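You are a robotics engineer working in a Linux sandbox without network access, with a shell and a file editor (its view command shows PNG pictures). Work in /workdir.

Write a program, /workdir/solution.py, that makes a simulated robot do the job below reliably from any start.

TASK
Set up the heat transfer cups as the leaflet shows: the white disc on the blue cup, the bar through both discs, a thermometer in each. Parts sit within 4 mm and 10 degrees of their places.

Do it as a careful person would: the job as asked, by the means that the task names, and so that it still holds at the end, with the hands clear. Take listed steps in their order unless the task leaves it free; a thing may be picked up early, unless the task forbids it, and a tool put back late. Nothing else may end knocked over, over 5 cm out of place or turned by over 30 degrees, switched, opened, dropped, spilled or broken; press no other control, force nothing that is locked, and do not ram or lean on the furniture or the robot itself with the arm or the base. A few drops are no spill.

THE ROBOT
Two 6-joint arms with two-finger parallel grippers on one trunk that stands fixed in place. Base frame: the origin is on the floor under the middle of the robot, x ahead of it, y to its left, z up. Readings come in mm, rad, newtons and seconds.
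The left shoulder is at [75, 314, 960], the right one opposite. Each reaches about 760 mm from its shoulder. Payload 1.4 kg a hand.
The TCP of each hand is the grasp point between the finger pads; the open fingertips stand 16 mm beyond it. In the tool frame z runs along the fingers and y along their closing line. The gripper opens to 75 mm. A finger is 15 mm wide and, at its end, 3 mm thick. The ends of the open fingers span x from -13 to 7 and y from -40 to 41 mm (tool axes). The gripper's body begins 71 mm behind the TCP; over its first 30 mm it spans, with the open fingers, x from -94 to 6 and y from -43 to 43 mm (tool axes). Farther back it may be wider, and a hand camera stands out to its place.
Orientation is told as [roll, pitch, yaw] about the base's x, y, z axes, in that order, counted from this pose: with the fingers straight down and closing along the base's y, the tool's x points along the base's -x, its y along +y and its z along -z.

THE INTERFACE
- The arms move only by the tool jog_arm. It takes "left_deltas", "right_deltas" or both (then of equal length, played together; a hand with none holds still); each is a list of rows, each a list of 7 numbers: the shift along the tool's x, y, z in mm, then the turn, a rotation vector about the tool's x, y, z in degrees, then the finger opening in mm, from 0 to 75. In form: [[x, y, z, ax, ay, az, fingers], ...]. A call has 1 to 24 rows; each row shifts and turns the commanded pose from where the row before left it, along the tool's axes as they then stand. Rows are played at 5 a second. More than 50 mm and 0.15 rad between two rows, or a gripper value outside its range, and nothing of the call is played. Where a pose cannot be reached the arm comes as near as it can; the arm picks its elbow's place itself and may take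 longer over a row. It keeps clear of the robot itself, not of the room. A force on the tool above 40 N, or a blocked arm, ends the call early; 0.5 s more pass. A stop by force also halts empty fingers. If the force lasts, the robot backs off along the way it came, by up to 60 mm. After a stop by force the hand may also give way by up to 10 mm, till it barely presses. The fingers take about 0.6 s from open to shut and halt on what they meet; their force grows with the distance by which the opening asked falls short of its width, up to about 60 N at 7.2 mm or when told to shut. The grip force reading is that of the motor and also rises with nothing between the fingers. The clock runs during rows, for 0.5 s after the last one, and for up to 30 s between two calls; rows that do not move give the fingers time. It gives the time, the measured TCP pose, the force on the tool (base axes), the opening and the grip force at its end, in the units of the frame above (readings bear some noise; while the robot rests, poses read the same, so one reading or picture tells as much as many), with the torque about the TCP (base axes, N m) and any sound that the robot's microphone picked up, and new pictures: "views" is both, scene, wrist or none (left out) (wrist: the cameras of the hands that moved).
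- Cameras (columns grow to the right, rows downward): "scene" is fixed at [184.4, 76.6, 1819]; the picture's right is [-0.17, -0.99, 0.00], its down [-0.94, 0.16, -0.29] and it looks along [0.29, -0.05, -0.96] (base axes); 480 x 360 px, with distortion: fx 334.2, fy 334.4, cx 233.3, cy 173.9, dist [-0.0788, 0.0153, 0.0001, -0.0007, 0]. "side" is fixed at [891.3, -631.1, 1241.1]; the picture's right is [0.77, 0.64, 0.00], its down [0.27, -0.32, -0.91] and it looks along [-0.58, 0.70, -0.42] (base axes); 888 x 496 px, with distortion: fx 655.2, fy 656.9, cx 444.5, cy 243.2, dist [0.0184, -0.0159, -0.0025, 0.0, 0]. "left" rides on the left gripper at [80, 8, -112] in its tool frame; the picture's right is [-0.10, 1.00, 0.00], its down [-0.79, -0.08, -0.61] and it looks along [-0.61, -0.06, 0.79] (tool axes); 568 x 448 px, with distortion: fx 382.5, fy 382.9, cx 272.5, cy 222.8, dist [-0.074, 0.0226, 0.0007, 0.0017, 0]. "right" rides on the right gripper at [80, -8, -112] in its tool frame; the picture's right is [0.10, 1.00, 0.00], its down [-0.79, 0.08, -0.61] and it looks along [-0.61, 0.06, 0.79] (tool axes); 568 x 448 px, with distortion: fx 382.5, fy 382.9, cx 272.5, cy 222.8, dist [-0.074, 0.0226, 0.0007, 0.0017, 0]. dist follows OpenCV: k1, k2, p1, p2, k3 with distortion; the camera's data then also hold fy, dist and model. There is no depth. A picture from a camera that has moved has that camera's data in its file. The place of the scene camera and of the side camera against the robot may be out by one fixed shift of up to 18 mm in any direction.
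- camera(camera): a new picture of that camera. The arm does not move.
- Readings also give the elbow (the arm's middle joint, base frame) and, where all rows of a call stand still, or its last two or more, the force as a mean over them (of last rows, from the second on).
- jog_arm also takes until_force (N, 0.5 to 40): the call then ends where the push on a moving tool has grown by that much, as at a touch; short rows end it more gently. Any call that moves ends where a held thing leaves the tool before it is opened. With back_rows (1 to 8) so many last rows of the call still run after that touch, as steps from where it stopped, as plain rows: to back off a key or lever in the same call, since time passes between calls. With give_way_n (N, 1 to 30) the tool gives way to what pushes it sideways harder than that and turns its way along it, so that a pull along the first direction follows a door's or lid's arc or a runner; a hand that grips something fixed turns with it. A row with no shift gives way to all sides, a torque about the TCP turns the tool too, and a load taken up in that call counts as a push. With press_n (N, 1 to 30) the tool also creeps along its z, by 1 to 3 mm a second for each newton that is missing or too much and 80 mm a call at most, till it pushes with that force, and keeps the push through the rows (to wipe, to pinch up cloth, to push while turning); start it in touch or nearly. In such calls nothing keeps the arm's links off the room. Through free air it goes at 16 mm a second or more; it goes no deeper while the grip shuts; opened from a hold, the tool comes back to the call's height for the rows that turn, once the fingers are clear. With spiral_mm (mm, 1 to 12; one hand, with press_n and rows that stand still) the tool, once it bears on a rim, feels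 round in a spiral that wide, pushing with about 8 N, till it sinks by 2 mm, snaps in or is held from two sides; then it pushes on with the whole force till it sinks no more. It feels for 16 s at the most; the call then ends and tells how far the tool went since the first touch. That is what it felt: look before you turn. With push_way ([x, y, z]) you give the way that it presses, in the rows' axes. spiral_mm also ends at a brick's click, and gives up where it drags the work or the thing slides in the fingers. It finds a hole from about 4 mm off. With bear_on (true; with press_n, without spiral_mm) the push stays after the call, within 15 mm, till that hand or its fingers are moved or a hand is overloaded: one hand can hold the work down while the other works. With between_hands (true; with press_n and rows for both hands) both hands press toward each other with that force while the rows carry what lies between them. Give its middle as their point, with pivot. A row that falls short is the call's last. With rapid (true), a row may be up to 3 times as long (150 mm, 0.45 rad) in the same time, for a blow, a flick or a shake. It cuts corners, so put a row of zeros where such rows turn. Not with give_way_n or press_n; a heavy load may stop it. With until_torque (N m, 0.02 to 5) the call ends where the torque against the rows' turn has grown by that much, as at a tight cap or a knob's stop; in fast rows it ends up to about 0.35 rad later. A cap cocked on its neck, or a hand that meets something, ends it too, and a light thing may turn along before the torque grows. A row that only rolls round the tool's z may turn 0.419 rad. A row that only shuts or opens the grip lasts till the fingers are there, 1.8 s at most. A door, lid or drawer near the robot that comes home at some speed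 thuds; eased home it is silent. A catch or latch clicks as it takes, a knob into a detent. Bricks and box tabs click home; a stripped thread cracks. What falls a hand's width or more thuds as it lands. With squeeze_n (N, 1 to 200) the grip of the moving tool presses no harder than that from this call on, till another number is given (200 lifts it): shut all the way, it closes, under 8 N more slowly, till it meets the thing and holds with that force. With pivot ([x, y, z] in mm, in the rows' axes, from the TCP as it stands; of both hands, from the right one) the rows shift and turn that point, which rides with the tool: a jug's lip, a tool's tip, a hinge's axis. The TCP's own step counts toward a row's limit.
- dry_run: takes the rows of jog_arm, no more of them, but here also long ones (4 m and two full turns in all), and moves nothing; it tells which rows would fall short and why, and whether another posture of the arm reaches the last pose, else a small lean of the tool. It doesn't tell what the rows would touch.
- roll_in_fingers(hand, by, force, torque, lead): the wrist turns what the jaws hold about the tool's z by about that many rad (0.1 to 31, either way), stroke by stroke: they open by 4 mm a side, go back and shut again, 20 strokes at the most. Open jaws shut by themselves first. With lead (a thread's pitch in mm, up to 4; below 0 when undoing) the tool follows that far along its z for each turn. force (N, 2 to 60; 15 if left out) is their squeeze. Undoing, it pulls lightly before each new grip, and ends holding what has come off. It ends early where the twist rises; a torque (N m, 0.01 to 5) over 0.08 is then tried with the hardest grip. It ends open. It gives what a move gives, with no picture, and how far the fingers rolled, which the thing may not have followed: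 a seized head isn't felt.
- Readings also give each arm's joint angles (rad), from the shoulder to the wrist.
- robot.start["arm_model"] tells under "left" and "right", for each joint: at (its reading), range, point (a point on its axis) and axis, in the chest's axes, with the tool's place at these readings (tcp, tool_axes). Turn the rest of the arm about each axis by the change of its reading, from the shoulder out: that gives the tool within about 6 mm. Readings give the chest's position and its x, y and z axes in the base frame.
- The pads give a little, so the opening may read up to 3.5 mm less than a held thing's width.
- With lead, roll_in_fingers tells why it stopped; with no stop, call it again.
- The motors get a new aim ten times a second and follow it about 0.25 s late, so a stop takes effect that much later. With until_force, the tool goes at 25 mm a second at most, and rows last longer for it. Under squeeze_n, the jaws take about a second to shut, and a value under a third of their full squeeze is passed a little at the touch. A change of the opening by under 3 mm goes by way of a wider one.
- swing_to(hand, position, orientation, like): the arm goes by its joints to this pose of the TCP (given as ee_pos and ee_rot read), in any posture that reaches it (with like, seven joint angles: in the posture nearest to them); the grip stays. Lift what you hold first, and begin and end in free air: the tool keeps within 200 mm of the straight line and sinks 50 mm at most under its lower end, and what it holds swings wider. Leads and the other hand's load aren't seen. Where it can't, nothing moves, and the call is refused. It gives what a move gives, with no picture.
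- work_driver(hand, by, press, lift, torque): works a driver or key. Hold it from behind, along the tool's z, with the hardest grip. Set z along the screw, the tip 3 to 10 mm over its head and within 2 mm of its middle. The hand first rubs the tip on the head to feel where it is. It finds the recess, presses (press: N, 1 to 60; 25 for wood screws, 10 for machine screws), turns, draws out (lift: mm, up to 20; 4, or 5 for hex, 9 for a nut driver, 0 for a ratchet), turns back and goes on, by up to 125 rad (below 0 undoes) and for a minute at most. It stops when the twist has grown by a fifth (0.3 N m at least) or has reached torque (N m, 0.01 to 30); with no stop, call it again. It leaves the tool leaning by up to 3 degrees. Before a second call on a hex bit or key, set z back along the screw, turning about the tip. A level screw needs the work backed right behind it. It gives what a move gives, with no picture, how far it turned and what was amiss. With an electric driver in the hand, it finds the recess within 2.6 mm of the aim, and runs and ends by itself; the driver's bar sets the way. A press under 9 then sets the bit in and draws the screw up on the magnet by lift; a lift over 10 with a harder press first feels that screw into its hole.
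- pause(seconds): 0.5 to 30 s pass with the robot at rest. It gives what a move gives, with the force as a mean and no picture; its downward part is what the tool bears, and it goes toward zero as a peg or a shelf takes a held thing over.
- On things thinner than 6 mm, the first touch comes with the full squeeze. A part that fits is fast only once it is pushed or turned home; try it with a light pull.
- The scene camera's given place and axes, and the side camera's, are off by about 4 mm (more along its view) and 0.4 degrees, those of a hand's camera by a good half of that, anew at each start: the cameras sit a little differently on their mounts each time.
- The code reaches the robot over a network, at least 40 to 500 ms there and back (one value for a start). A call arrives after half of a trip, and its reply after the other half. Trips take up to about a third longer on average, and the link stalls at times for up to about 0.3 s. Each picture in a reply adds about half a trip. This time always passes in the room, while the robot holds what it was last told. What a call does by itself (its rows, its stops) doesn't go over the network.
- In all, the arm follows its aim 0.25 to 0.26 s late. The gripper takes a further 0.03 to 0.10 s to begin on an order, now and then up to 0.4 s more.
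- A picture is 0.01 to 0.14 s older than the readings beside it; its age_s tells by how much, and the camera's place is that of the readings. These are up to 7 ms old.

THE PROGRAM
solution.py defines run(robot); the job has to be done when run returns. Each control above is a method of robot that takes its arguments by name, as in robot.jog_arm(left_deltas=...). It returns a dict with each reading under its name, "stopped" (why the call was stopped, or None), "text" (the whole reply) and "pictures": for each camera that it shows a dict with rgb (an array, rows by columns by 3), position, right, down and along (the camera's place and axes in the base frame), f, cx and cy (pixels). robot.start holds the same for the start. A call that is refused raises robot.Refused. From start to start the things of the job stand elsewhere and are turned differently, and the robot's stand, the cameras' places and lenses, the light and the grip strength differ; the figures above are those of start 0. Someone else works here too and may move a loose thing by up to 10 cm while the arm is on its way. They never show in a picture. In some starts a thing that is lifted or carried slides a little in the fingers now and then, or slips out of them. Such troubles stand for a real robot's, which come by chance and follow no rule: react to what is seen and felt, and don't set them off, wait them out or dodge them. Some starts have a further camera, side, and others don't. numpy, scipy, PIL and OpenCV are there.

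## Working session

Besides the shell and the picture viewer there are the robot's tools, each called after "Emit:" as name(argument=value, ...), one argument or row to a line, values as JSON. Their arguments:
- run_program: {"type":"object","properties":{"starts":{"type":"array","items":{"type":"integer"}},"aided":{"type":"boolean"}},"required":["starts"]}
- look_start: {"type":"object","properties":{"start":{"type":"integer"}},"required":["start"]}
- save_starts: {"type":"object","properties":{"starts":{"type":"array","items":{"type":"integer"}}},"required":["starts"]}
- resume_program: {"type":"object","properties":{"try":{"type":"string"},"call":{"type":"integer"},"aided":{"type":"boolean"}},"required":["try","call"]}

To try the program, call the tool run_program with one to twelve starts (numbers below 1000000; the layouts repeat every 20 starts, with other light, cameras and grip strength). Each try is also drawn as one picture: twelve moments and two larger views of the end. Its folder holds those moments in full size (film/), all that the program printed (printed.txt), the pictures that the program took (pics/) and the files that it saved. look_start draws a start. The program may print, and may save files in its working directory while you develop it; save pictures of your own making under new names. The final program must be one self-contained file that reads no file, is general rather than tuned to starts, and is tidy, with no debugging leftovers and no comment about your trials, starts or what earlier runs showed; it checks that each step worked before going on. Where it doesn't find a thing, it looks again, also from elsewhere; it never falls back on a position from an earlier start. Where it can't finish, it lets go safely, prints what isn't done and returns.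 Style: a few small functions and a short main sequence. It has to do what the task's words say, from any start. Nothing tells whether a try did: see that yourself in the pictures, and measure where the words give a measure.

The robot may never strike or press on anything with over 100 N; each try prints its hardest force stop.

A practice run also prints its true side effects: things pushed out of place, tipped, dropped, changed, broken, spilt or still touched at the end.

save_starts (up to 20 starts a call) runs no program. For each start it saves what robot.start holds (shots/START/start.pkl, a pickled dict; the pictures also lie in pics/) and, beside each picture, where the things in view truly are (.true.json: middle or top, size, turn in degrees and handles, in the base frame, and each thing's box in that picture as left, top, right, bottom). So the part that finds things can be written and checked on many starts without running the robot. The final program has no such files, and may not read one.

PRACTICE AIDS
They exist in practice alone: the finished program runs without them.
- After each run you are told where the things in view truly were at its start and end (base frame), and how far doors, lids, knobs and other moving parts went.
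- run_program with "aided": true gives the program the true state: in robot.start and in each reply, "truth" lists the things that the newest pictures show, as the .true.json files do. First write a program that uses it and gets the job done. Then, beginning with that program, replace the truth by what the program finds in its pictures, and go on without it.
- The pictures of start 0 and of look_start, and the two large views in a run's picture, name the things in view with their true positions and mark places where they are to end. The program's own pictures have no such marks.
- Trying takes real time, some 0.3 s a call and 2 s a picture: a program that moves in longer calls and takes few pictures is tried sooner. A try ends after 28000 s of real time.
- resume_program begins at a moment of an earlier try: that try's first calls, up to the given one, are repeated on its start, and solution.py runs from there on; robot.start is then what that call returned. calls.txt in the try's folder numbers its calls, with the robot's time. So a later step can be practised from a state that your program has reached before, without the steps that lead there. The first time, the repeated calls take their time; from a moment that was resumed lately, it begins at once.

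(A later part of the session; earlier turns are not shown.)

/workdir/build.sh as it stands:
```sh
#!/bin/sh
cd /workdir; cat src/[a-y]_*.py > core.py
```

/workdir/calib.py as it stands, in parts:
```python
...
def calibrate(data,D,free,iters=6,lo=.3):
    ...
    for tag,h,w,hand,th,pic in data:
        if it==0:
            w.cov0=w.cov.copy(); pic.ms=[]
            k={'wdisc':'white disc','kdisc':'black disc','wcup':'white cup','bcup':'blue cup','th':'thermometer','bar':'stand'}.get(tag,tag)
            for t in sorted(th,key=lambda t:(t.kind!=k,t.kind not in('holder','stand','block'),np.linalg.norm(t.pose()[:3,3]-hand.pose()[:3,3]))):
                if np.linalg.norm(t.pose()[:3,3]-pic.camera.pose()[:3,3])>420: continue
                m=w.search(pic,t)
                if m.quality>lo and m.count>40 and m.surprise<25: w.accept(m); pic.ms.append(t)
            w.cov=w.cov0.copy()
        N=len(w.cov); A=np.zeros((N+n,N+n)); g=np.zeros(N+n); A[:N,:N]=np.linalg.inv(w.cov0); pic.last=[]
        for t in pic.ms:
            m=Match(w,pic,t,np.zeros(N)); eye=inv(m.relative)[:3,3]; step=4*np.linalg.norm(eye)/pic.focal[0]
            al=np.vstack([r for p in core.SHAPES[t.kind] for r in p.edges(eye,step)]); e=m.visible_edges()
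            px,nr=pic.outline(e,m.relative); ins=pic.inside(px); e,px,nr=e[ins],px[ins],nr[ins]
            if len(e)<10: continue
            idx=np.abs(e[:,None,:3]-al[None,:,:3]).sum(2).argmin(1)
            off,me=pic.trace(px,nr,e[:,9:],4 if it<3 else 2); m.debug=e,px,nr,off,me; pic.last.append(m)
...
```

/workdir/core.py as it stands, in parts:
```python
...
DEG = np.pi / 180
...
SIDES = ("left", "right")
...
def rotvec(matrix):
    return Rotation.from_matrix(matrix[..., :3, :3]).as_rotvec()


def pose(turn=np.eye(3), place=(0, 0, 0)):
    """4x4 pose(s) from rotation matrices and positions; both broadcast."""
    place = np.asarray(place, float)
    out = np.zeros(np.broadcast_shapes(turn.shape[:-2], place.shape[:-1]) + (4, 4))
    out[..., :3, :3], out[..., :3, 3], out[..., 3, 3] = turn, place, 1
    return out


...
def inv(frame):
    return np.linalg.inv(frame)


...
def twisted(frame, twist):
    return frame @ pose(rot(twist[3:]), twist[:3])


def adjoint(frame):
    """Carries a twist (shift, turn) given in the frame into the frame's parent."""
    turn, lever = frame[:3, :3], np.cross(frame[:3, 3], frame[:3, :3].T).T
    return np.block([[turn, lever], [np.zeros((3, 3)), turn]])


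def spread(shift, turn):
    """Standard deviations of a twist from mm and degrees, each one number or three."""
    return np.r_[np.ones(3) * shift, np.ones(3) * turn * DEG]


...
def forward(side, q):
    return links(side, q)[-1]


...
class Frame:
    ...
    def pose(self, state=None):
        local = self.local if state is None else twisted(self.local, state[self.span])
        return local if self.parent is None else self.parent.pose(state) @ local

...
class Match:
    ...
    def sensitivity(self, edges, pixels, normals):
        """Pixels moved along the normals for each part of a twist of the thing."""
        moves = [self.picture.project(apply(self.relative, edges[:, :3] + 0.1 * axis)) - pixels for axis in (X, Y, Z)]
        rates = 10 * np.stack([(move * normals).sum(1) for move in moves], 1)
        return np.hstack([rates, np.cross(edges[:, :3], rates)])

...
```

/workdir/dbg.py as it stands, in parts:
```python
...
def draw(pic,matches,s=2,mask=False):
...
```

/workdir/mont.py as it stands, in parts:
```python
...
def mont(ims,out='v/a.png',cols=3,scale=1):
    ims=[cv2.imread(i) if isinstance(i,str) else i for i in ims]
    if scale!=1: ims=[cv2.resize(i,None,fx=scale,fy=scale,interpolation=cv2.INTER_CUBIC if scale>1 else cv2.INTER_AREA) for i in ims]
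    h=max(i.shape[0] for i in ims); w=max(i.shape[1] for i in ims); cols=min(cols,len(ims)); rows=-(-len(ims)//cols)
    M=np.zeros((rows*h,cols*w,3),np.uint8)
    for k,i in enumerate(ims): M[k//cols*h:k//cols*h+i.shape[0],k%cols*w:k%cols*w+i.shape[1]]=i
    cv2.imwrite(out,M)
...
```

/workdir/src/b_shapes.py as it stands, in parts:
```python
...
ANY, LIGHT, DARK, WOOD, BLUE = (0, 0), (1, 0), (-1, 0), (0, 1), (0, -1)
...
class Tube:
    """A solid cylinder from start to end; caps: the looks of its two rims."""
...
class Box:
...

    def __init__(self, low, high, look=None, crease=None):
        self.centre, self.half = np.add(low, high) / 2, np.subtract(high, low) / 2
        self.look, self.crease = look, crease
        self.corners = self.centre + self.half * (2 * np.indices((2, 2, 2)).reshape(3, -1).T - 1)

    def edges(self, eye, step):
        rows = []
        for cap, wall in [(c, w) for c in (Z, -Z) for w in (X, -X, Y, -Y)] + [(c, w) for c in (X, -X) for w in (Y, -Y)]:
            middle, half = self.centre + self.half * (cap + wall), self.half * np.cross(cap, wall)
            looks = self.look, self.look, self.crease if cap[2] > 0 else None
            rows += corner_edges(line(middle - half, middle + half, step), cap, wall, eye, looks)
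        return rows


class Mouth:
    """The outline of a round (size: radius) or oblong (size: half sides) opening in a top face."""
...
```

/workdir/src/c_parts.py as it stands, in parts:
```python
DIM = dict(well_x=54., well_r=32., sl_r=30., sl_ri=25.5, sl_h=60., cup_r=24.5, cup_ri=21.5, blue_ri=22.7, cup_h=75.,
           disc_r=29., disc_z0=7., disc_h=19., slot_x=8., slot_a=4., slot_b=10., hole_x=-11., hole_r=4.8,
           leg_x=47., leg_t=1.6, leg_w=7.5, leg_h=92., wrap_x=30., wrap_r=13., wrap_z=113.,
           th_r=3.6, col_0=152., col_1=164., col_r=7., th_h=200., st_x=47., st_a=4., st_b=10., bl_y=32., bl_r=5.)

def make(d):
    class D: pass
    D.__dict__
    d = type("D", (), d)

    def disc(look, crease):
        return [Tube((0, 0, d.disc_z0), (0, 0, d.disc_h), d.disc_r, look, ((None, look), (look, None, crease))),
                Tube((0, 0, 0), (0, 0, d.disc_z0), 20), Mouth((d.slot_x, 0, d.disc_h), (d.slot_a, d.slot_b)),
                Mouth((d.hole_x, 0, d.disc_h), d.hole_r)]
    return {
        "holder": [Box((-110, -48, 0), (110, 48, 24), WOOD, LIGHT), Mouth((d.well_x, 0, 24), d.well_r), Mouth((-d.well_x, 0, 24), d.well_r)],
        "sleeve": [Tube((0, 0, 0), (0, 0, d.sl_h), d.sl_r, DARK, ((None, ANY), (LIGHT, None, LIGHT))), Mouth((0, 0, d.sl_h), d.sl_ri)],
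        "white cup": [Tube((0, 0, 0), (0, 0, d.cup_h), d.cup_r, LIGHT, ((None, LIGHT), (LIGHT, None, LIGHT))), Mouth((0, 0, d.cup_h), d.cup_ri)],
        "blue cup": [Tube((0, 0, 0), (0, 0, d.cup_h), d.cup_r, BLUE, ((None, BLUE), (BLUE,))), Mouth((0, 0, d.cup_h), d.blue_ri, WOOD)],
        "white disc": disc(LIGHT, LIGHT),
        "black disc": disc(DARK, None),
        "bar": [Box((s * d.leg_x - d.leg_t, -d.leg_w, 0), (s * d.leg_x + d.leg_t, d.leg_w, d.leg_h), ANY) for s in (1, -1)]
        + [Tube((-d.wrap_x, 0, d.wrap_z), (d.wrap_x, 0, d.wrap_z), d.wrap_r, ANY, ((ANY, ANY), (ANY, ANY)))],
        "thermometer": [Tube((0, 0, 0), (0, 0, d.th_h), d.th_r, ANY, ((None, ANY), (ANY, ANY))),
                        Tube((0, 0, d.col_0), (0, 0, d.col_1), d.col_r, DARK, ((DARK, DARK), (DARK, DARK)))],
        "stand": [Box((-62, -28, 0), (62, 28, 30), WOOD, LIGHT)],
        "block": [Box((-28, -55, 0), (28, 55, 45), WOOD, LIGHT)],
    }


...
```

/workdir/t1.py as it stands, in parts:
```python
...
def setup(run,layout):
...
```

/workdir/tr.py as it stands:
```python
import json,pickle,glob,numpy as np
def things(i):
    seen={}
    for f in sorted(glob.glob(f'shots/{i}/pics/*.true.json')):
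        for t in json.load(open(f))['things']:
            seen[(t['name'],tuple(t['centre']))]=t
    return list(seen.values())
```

View /workdir/v/a.png

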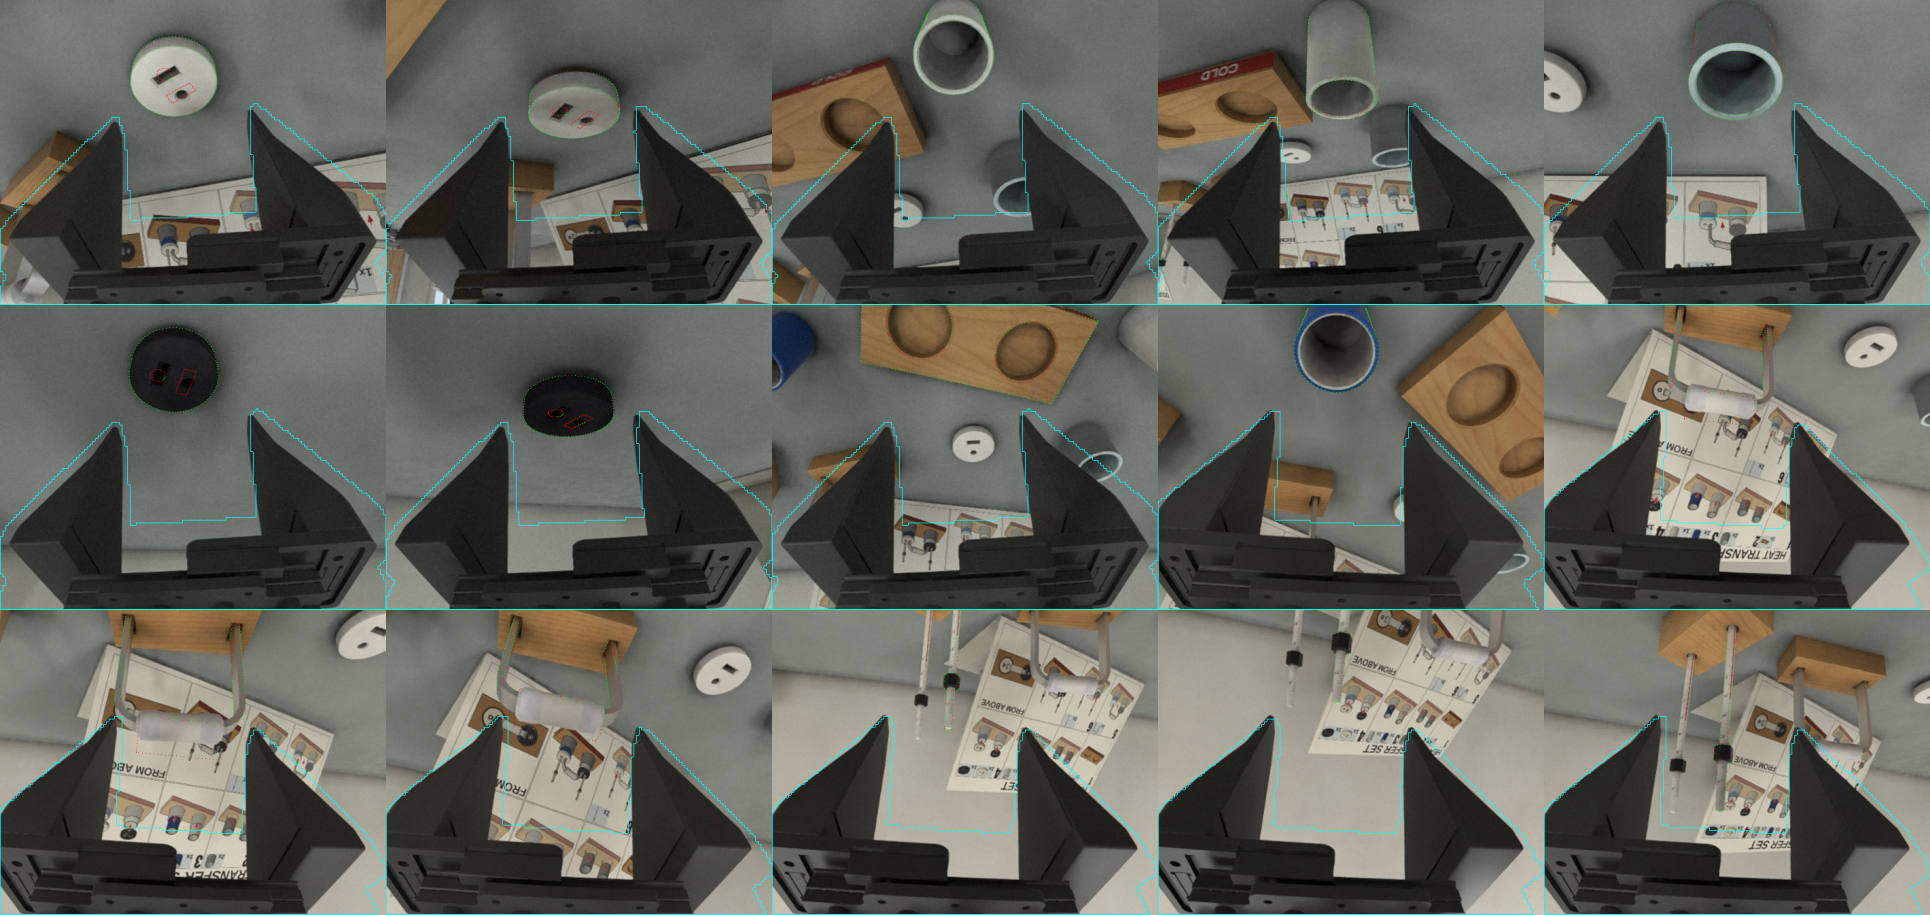

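```bash
cd /workdir; sed -i 's/            w.cov=w.cov0.copy()/            w.cov=w.cov0.copy(); pic.maps={}/' calib.py; export OMP_NUM_THREADS=1 OPENBLAS_NUM_THREADS=1; time python3 calib.py
```

```text
{'white disc': (28, 0.93), 'white cup': (15, 0.8), 'holder': (28, 0.81), 'sleeve': (11, 0.74), 'black disc': (2, 0.83), 'blue cup': (12, 0.67), 'bar': (9, 0.43), 'thermometer': (6, 0.72), 'block': (1, 0.92)}
well_x=53.86(0.03), well_r=30.61(0.02), sl_r=29.76(0.05), sl_ri=24.83(0.06), cup_r=24.40(0.03), cup_ri=21.03(0.04), blue_ri=22.37(0.06), disc_r=28.64(0.03), disc_z0=8.33(0.06), slot_x=9.27(0.04), slot_a=3.18(0.03), slot_b=8.84(0.06), hole_x=-9.58(0.06), hole_r=3.75(0.04), leg_x=47.95(0.17), leg_t=1.65(0.05), leg_w=8.06(0.08), wrap_x=30.23(0.19), wrap_r=13.20(0.11), wrap_z=114.13(0.32), th_r=3.67(0.04), col_0=151.50(0.75), col_1=161.78(0.69), col_r=7.41(0.10), th_h=200.40(0.64)
l [-41.  36.  69.  69.   4. -40.] [ 0.2  0.5 -0.8  1.4  0.6 -0.6] [-0.3  3.8 -0.3] [-1.2  0.5 -0.7]
l [-44.  15. 100.  51.  12. -39.] [ 0.4 -0.2  0.2  0.9  0.3 -1.1] [-1.3  4.7  0.3] [-0.9  0.4 -1.2]
l [-41.  47.  55.  78.   1.  -4.] [ 0.5 -0.4  0.6  0.3  0.3 -0. ] [0.8 5.5 1.1] [-0.3  0.4 -0.5]
l [-48.   0. 125.  27.  15. -26.] [ 0.8 -0.9  0.8  0.6 -0.1  0. ] [-1.1  7.1  0.1] [-0.4  0.4 -0.5]
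l [-38.  17.  99.  46.   1.  -0.] [ 0.9 -0.6  0.4  0.6 -0.3  0.5] [-0.1  7.3  0.9] [-0.   0.5 -0.3]
l [-44.  34.  69.  72.  -2.  30.] [ 0.3 -0.1  0.2  0.3  0.9 -0.9] [0.9 4.6 0.2] [-0.6  0.8 -1.2]
l [-38.  28.  87.  57. -13.  57.] [ 0.6  0.3 -0.4  0.9  0.1  0.1] [ 1.1  5.2 -0.4] [ 0.4  0.6 -0.7]
l [-30.  26.  87.  66. -24.  86.] [ 0.7 -0.   0.1  0.5 -0.1 -0.3] [0.2 4.9 0. ] [ 0.2 -0.  -1.1]
l [-36.  34.  72.  68.   2. -21.] [ 1.6  2.3 -3.5  3.1 -1.2  0.7] [ 5.3  5.9 -0.1] [ 0.3  2.2 -0.9]
l [-41.  48.  51.  81.   1.  11.] [ 0.8  0.3 -0.4  0.4  0.3 -0.5] [ 3.5  5.1 -0.1] [-0.2  0.3 -1.3]
l [-41.  26.  86.  56.   6. -25.] [ 0.8  1.5 -2.2  2.6 -0.2 -0.1] [2.3 4.6 0.1] [-0.8  1.7 -0.7]
l [-45.  42.  63.  76.   1.  33.] [ 0.2  0.4 -0.5  0.5  0.9 -1.1] [ 1.7  2.9 -0.1] [-0.6  0.8 -1.2]
l [-40.  29.  88.  58. -10.  58.] [ 1.  -0.   0.1  0.4 -0.2  0.5] [ 2.3  6.4 -0.5] [ 0.4  0.1 -0.5]
l [-38.  17.  99.  47. -10.  31.] [ 0.8  0.3 -1.1  2.   0.   0.6] [1.8 6.3 2.2] [ 0.3  1.  -0.4]
l [-45.  20.  98.  47.  15. -44.] [ 0.1 -0.2  0.1  1.   0.6 -1.1] [-1.3  4.4  0.5] [-1.1  0.2 -1. ]
l [-34.  29.  85.  60. -16.  72.] [ 0.9  0.  -0.2  0.7  0.   0.2] [2.3 6.3 1. ] [ 0.2  0.2 -0.8]
r [49. 42. 56. 71. -6. 31.] [ 0.5 -1.   1.2 -2.6  0.3  1.7] [0.3 9.7 3. ] [-1.7 -1.8  1.5]
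r [ 48.  42.  64.  64.   7. -39.] [ 1.5 -1.6  2.2 -3.1 -0.1  2.8] [-7.7 11.6  2.5] [ 1.2 -1.9  1. ]
r [ 47.  42.  63.  65.   3. -11.] [ 1.4 -1.4  2.4 -3.7  0.1  2.5] [-5.8 13.3  0.3] [ 0.1 -2.6  1. ]
r [ 51.  30.  79.  60. -15.  51.] [ 0.6 -1.   1.1 -2.5  0.1  1.9] [0.2 9.4 3.1] [-2.1 -1.4  2. ]
r [47. 41. 63. 69. -5. 37.] [ 0.8 -1.3  1.5 -3.   0.1  2.1] [-0.  11.1  3. ] [-1.9 -2.1  1.5]
r [ 53.   8. 119.  19.  -6.  11.] [ 0.9 -1.5  0.1 -0.7  0.1  1.9] [-3.5  8.  10.5] [-1.  -2.1  1.4]
r [ 48.  37.  73.  62. -10.  58.] [ 0.7 -1.6  1.8 -3.1  0.3  1.6] [-0.5  9.7  3.8] [-2.6 -1.1  1.4]
r [ 37.  29.  87.  49.  25. -56.] [ 1.5 -2.   1.7 -2.2 -0.6  2.5] [-6.3  8.8  7.5] [ 1.5 -0.9  0. ]
r [ 50.  31.  84.  48. -12.  37.] [ 0.5 -1.3  1.1 -2.3  0.4  1.7] [-0.8  8.5  5.2] [-1.9 -1.6  1.7]
r [50. 31. 85. 45. -8. 21.] [ 0.8 -1.   0.6 -2.   0.   2.1] [-1.5 10.3  5.8] [-1.2 -2.2  1.7]
real	1m32.846s
user	1m30.581s
sys	0m2.128s
```

View /workdir/v/a.png

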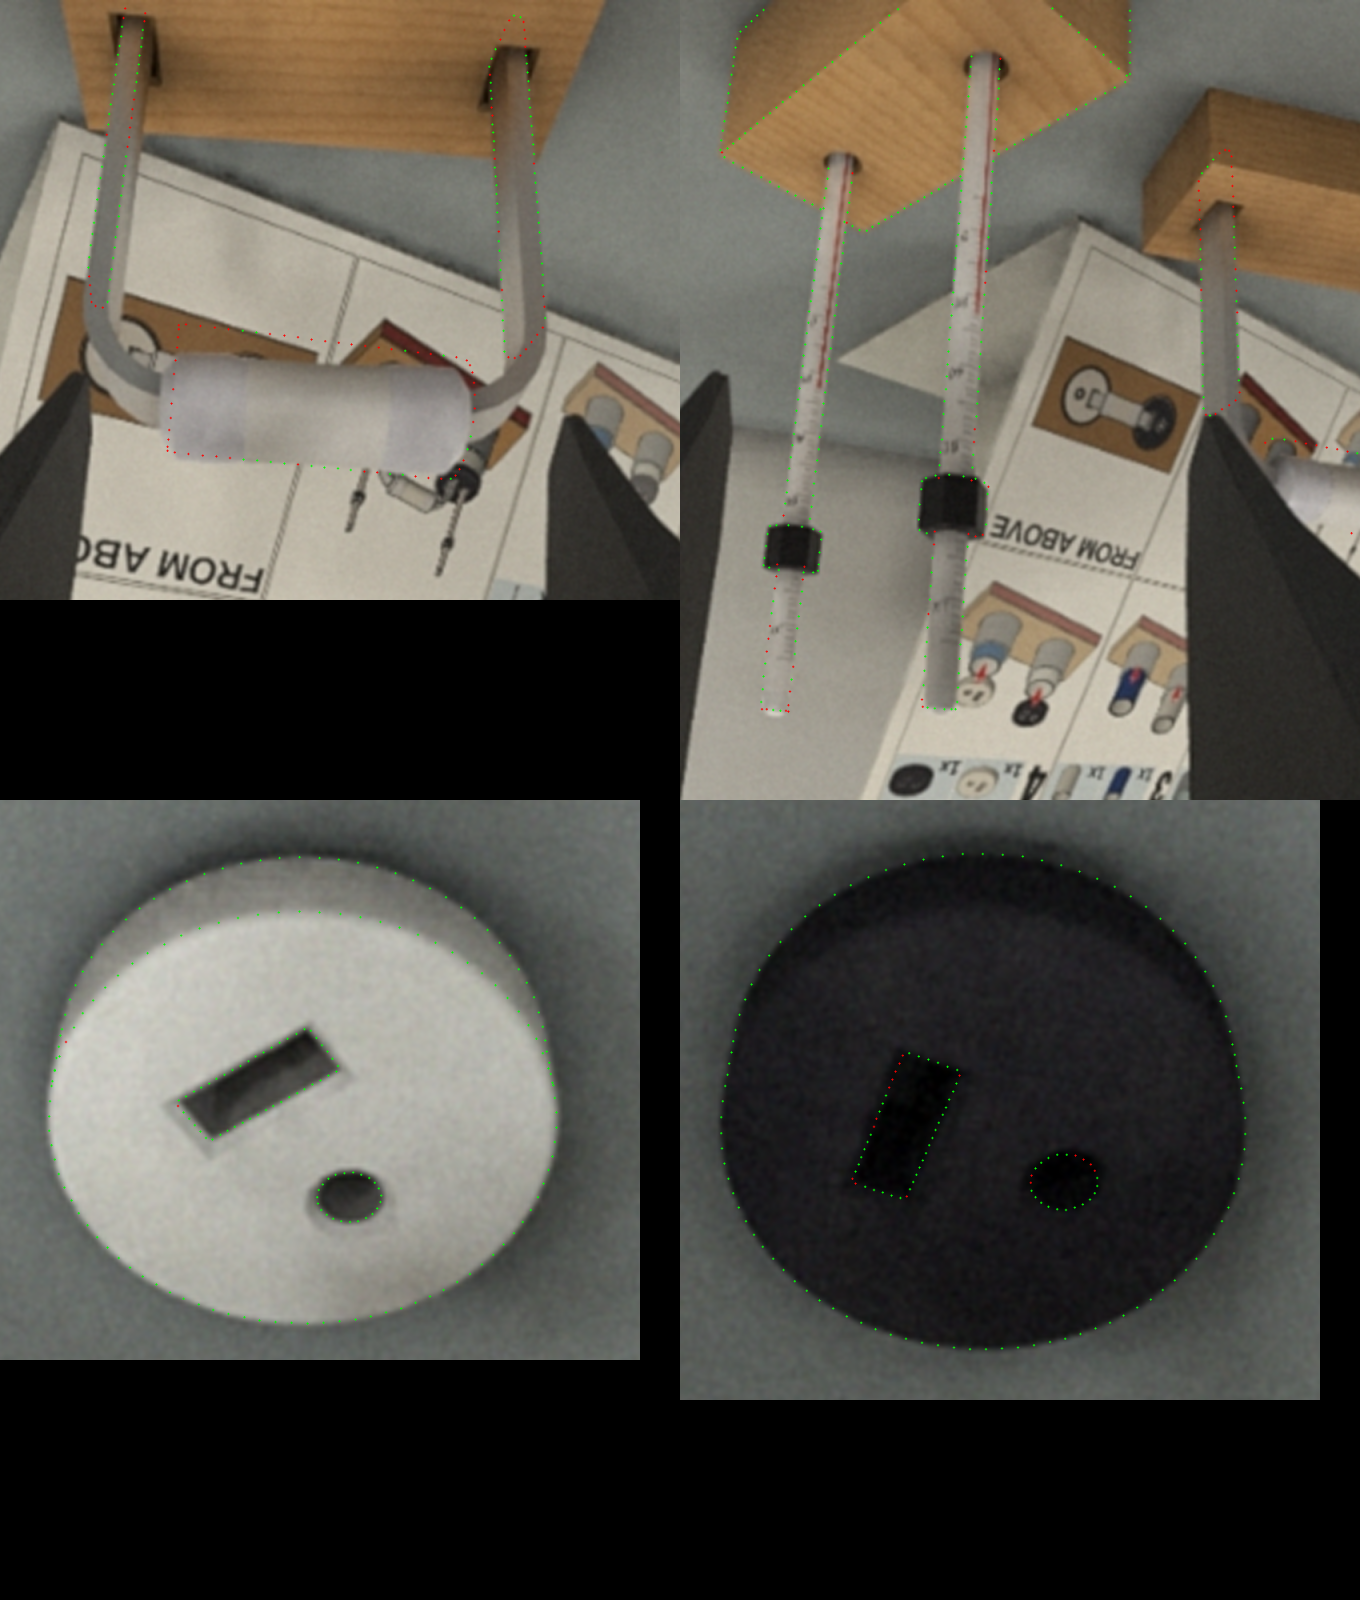

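```bash
cd /workdir; export OMP_NUM_THREADS=1 OPENBLAS_NUM_THREADS=1; python3 - <<'E'
s=open('src/c_parts.py').read()
i=s.index('DIM = ');j=s.index('def make')
s=s[:i]+'''DIM = dict(well_x=53.9, well_r=30.6, sl_r=29.8, sl_ri=24.85, sl_h=60., cup_r=24.4, cup_ri=21.05, blue_ri=22.4, cup_h=75.,
           disc_r=28.65, disc_z0=8.3, disc_h=19., slot_x=9.3, slot_a=3.2, slot_b=8.85, hole_x=-9.6, hole_r=3.8, mouth_z=18.5,
           leg_x=45.5, leg_t=2.5, leg_w=7.5, leg_h=95., wrap_x=30., wrap_r=8.5, wrap_y=5., wrap_z=120.,
           th_r=3.6, col_0=151.5, col_1=162., col_r=7.3, th_h=200., st_x=47., st_a=4., st_b=10., bl_y=32., bl_r=5.)


'''+s[j:]
s=s.replace("Mouth((d.slot_x, 0, d.disc_h)","Mouth((d.slot_x, 0, d.mouth_z)").replace("Mouth((d.hole_x, 0, d.disc_h)","Mouth((d.hole_x, 0, d.mouth_z)")
s=s.replace("+ [Tube((-d.wrap_x, 0, d.wrap_z), (d.wrap_x, 0, d.wrap_z), d.wrap_r, ANY, ((ANY, ANY), (ANY, ANY)))]","+ [Tube((-d.wrap_x, y, d.wrap_z), (d.wrap_x, y, d.wrap_z), d.wrap_r, ANY, ((ANY, ANY), (ANY, ANY))) for y in (d.wrap_y, -d.wrap_y)]")
s=s.replace("d.leg_w, d.leg_h), ANY) for s in (1, -1)]","d.leg_w, d.leg_h), ANY, top=False) for s in (1, -1)]")
open('src/c_parts.py','w').write(s)
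s=open('src/b_shapes.py').read()
s=s.replace("look=None, crease=None):","look=None, crease=None, top=True):").replace("self.look, self.crease = look, crease","self.look, self.crease, self.caps = look, crease, (Z, -Z) if top else (-Z,)").replace("for c in (Z, -Z) for w","for c in self.caps for w")
open('src/b_shapes.py','w').write(s)
s=open('tr.py').read()
s=s.replace("    return list(seen.values())","""    out=list(seen.values()); names=[t['name'] for t in out]
    if 'bar stand' not in names:
        b=out[names.index('small wrapped bar')]; out.append({**b,'name':'bar stand','foot_top_z':[740,770]})
    if 'drilled block' not in names:
        a,b=[t for t in out if t['name']=='short thermometer']; out.append({**a,'name':'drilled block','centre':list((np.array(a['centre'])+b['centre'])/2-[2,0,0]),'foot_top_z':[740,785]})
    return out""")
open('tr.py','w').write(s)
E
./build.sh; cat > t2.py <<'E'
from calib import *
from scipy.optimize import least_squares
data=setup('006_start58',18); D=dict(DIM)
calibrate(data,D,[k for k in D if k[:3] not in('st_','bl_') and k not in('leg_h','sl_h','cup_h','disc_h')],6)
ims=[draw(d[5],d[5].last,3) for d in data if d[0] in('bar','th')]
mont([ims[1][0:750,400:1250],ims[2][0:750,400:1250]],cols=2,scale=.8)
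for side in SIDES:
    obs=[]
    for tag,h,w,hand,th,pic in data:
        if h==side and pic.last:
            C=pic.camera.pose(); L=np.zeros((6,6))
            for m in pic.last:
                if m.thing.kind in('bar','thermometer'): continue
                e,px,nr,off,me=m.debug; J=m.sensitivity(e,px,nr)@adjoint(inv(m.relative)); L+=J.T*me@J/.64
            obs.append((hand.joints,C,L,pic.camera.local,tag))
    M0=obs[0][3]; dq=np.diff([o[0] for o in obs],axis=0,prepend=[obs[0][0]])
    def res(x,full=False):
        out=[]
        for (q,C,L,_,tag),d in zip(obs,dq):
            T=forward(side,q+x[:6]*DEG); E=inv(T@twisted(M0,np.r_[x[6:9],x[9:12]*DEG]))@C; e=np.r_[E[:3,3],rotvec(E)]
            S=np.linalg.inv(L+1e-3*np.eye(6))+np.diag(spread(.7,.15)**2)
            if full:
                et=adjoint(M0)@e; print(tag,np.r_[et[:3],et[3:]/DEG].round(1),np.sqrt(np.diag(S))[:3].round(1),np.sign(d).astype(int))
            out.append(np.linalg.cholesky(np.linalg.inv(S)).T@e)
        return np.r_[np.concatenate(out),x[:6]/3,x[6:9]/2,x[9:]/.25]
    r=least_squares(res,np.zeros(12)); print(side,r.x,np.sqrt(np.mean(r.fun**2))); res(r.x,True)
E
time python3 t2.py
```

```text
{'white disc': (29, 0.93), 'stand': (9, 0.89), 'white cup': (15, 0.8), 'holder': (29, 0.85), 'sleeve': (14, 0.74), 'black disc': (2, 0.83), 'blue cup': (12, 0.67), 'bar': (7, 0.56), 'thermometer': (6, 0.73), 'block': (1, 0.92)}
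well_x=54.38(0.02), well_r=30.33(0.02), sl_r=29.66(0.05), sl_ri=24.74(0.05), cup_r=24.30(0.02), cup_ri=20.95(0.04), blue_ri=22.22(0.05), disc_r=28.62(0.03), disc_z0=8.26(0.06), slot_x=9.03(0.05), slot_a=3.18(0.03), slot_b=8.76(0.05), hole_x=-9.86(0.07), hole_r=3.75(0.04), mouth_z=18.64(0.06), leg_x=45.61(0.16), leg_t=2.47(0.05), leg_w=7.95(0.10), wrap_x=30.21(0.15), wrap_r=8.42(0.11), wrap_y=4.84(0.18), wrap_z=119.76(0.58), th_r=3.66(0.04), col_0=151.12(0.50), col_1=161.32(0.41), col_r=7.38(0.10), th_h=200.09(0.47)
left [ 0.21 -0.    0.21  0.18  0.23 -0.7   1.86  1.74 -1.59  0.44  0.04 -0.05] 1.5010220786710666
wdisc [ 0.4  2.4 -0.2  0.2  0.  -0.1] [0.8 0.9 0.7] [0 0 0 0 0 0]
wdisc [ 1.  -0.8  1.2  0.3  0.3 -0.1] [0.8 0.8 0.7] [ 1 -1  1 -1 -1  1]
wcup [-0.1 -0.5 -1.7  0.5 -0.5  0.1] [0.7 0.7 0.7] [ 1 -1  1  1  1 -1]
wcup [-0.7 -0.1 -0.3  0.4 -0.4  0. ] [0.7 0.7 0.7] [ 1 -1  1 -1 -1  1]
sleeve [-0.4 -3.9 -0.1  0.5 -0.3  0.1] [0.7 0.8 0.7] [-1  1 -1  1  1 -1]
kdisc [-0.4 -1.9 -0.6  0.5 -0.1 -1.1] [1.6 1.3 0.8] [ 1  1 -1 -1 -1  1]
kdisc [ 1.  -3.5 -0.1  0.2  0.4 -1. ] [2.  0.9 0.7] [-1 -1  1 -1  1 -1]
holder [ 0.2  1.1  0.6 -0.1  0.   0.2] [0.8 0.8 0.7] [-1 -1 -1  1 -1 -1]
holder [ 0.3  0.5  0.1 -0.1 -0.1 -0.4] [0.8 0.7 0.7] [-1 -1  1 -1  1  1]
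holder [ 0.3 -0.8  0.1 -0.5 -0.2  0.2] [0.9 0.9 0.7] [ 1  1 -1  1 -1  1]
holder [-0.6  1.3  0.  -0.1  0.4  0.2] [0.7 0.7 0.7] [-1 -1  1 -1  1 -1]
holder [ 1.5  0.4 -1.1 -0.  -0.2  0.4] [0.8 0.8 0.7] [ 1  1 -1  1 -1  1]
holder [ 1.2  0.9  0.  -0.5 -0.  -0.2] [0.9 0.9 0.7] [-1  1 -1  1 -1  1]
holder [ 0.5 -0.   0.8  0.2  0.2  0.1] [0.8 0.8 0.7] [ 1 -1  1 -1 -1  1]
holder [-1.8  0.1  0.4  0.2  0.3 -0.1] [1.4 1.  0.8] [ 1 -1  1  1 -1  1]
holder [-1.8  0.1 -0.2 -0.2  0.1 -0.3] [0.8 0.8 0.7] [-1  1 -1  1  1 -1]
holder [-1.7  1.6  0.4 -0.4 -0.2 -0.4] [0.9 1.2 0.8] [-1  1 -1  1 -1  1]
holder [-1.3  1.2  0.9 -0.3  0.4  0.2] [0.7 0.8 0.7] [-1 -1  1 -1  1 -1]
holder [ 0.8  2.   1.  -0.3 -0.2 -0.2] [0.8 1.  0.7] [-1  1 -1  1 -1  1]
holder [ 1.4 -0.2  1.  -0.2 -0.   0.1] [0.7 0.8 0.7] [ 1 -1  1 -1 -1  1]
holder [-1.1 -0.  -1.3 -0.1  0.7  0.4] [0.8 0.9 0.7] [ 1 -1  1 -1 -1 -1]
holder [-0.4 -0.1 -0.1 -0.3 -0.1 -0.2] [0.8 0.7 0.7] [-1  1 -1 -1  1 -1]
holder [ 1.  -0.1 -1.  -0.2  0.1 -0. ] [0.7 0.8 0.7] [ 1  1 -1  1 -1  1]
right [ 0.76 -1.52  2.52 -3.47 -0.1   2.07  0.85  5.15 -0.34  0.15  0.16  0.1 ] 2.3560774018367647
bcup [ 3.  -1.7  0.2 -0.6 -1.   0.4] [0.7 0.7 0.7] [0 0 0 0 0 0]
holder [ 0.6 -0.6  2.2  0.1  0.3  0.1] [0.9 0.9 0.7] [ 1  1 -1  1 -1  1]
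holder [-1.1  3.5  2.7 -0.1  0.3 -0. ] [0.8 0.9 0.7] [-1  1  1 -1  1 -1]
holder [ 1.   4.7  4.3 -0.1 -0.1 -0.3] [0.7 0.9 0.7] [-1 -1 -1  1 -1  1]
holder [-0.2  0.9  1.1  0.3  0.1  0. ] [0.9 0.8 0.7] [ 1 -1  1 -1 -1  1]
holder [ 0.8  1.3  0.6  0.  -0.   0. ] [0.8 0.8 0.7] [-1  1 -1  1  1 -1]
holder [-4.1  2.4 -1.3  0.2  0.2 -0.2] [0.8 0.8 0.7] [ 1 -1  1 -1 -1 -1]
holder [ 1.1  0.4  0.7 -0.2  0.2 -0.3] [0.8 0.7 0.7] [-1  1 -1  1 -1  1]
holder [-2.9  1.4 -0.4  0.   0.5 -0.4] [0.8 0.8 0.7] [-1 -1  1 -1  1 -1]
holder [-0.6  0.4  0.5  0.2  0.3 -0. ] [0.8 0.8 0.7] [ 1  1 -1 -1 -1  1]
holder [-1.4  1.3  0.7  0.3  0.2  0.1] [0.8 0.8 0.7] [-1  0  1 -1  1 -1]
bar [ 0.5 -0.3 -3.2  0.3 -0.3  0.1] [1.1 1.5 1. ] [-1 -1  1 -1  1 -1]
bar [-0.5 -4.3 -2.1  0.   0.   0.2] [1.1 1.5 1.2] [ 1  1 -1 -1 -1  1]
bar [ 4.4 -1.2 -0.9  0.  -0.2  0.2] [0.9 1.3 0.9] [-1  1 -1  1  1 -1]
th [-6.2  0.5 -3.6  0.6  0.2 -2. ] [31.6 31.6 31.6] [-1 -1  1 -1  1 -1]
th [ -5.1  -6.5 -13.    0.3   0.7   0.4] [31.6 31.6 31.6] [-1  1  1 -1  1 -1]
th [-0.7 -6.7 -7.3 -0.1 -0.5  0.1] [0.8 0.9 0.8] [ 1  1 -1  1 -1 -1]
real	1m41.568s
user	1m39.746s
sys	0m1.812s
```

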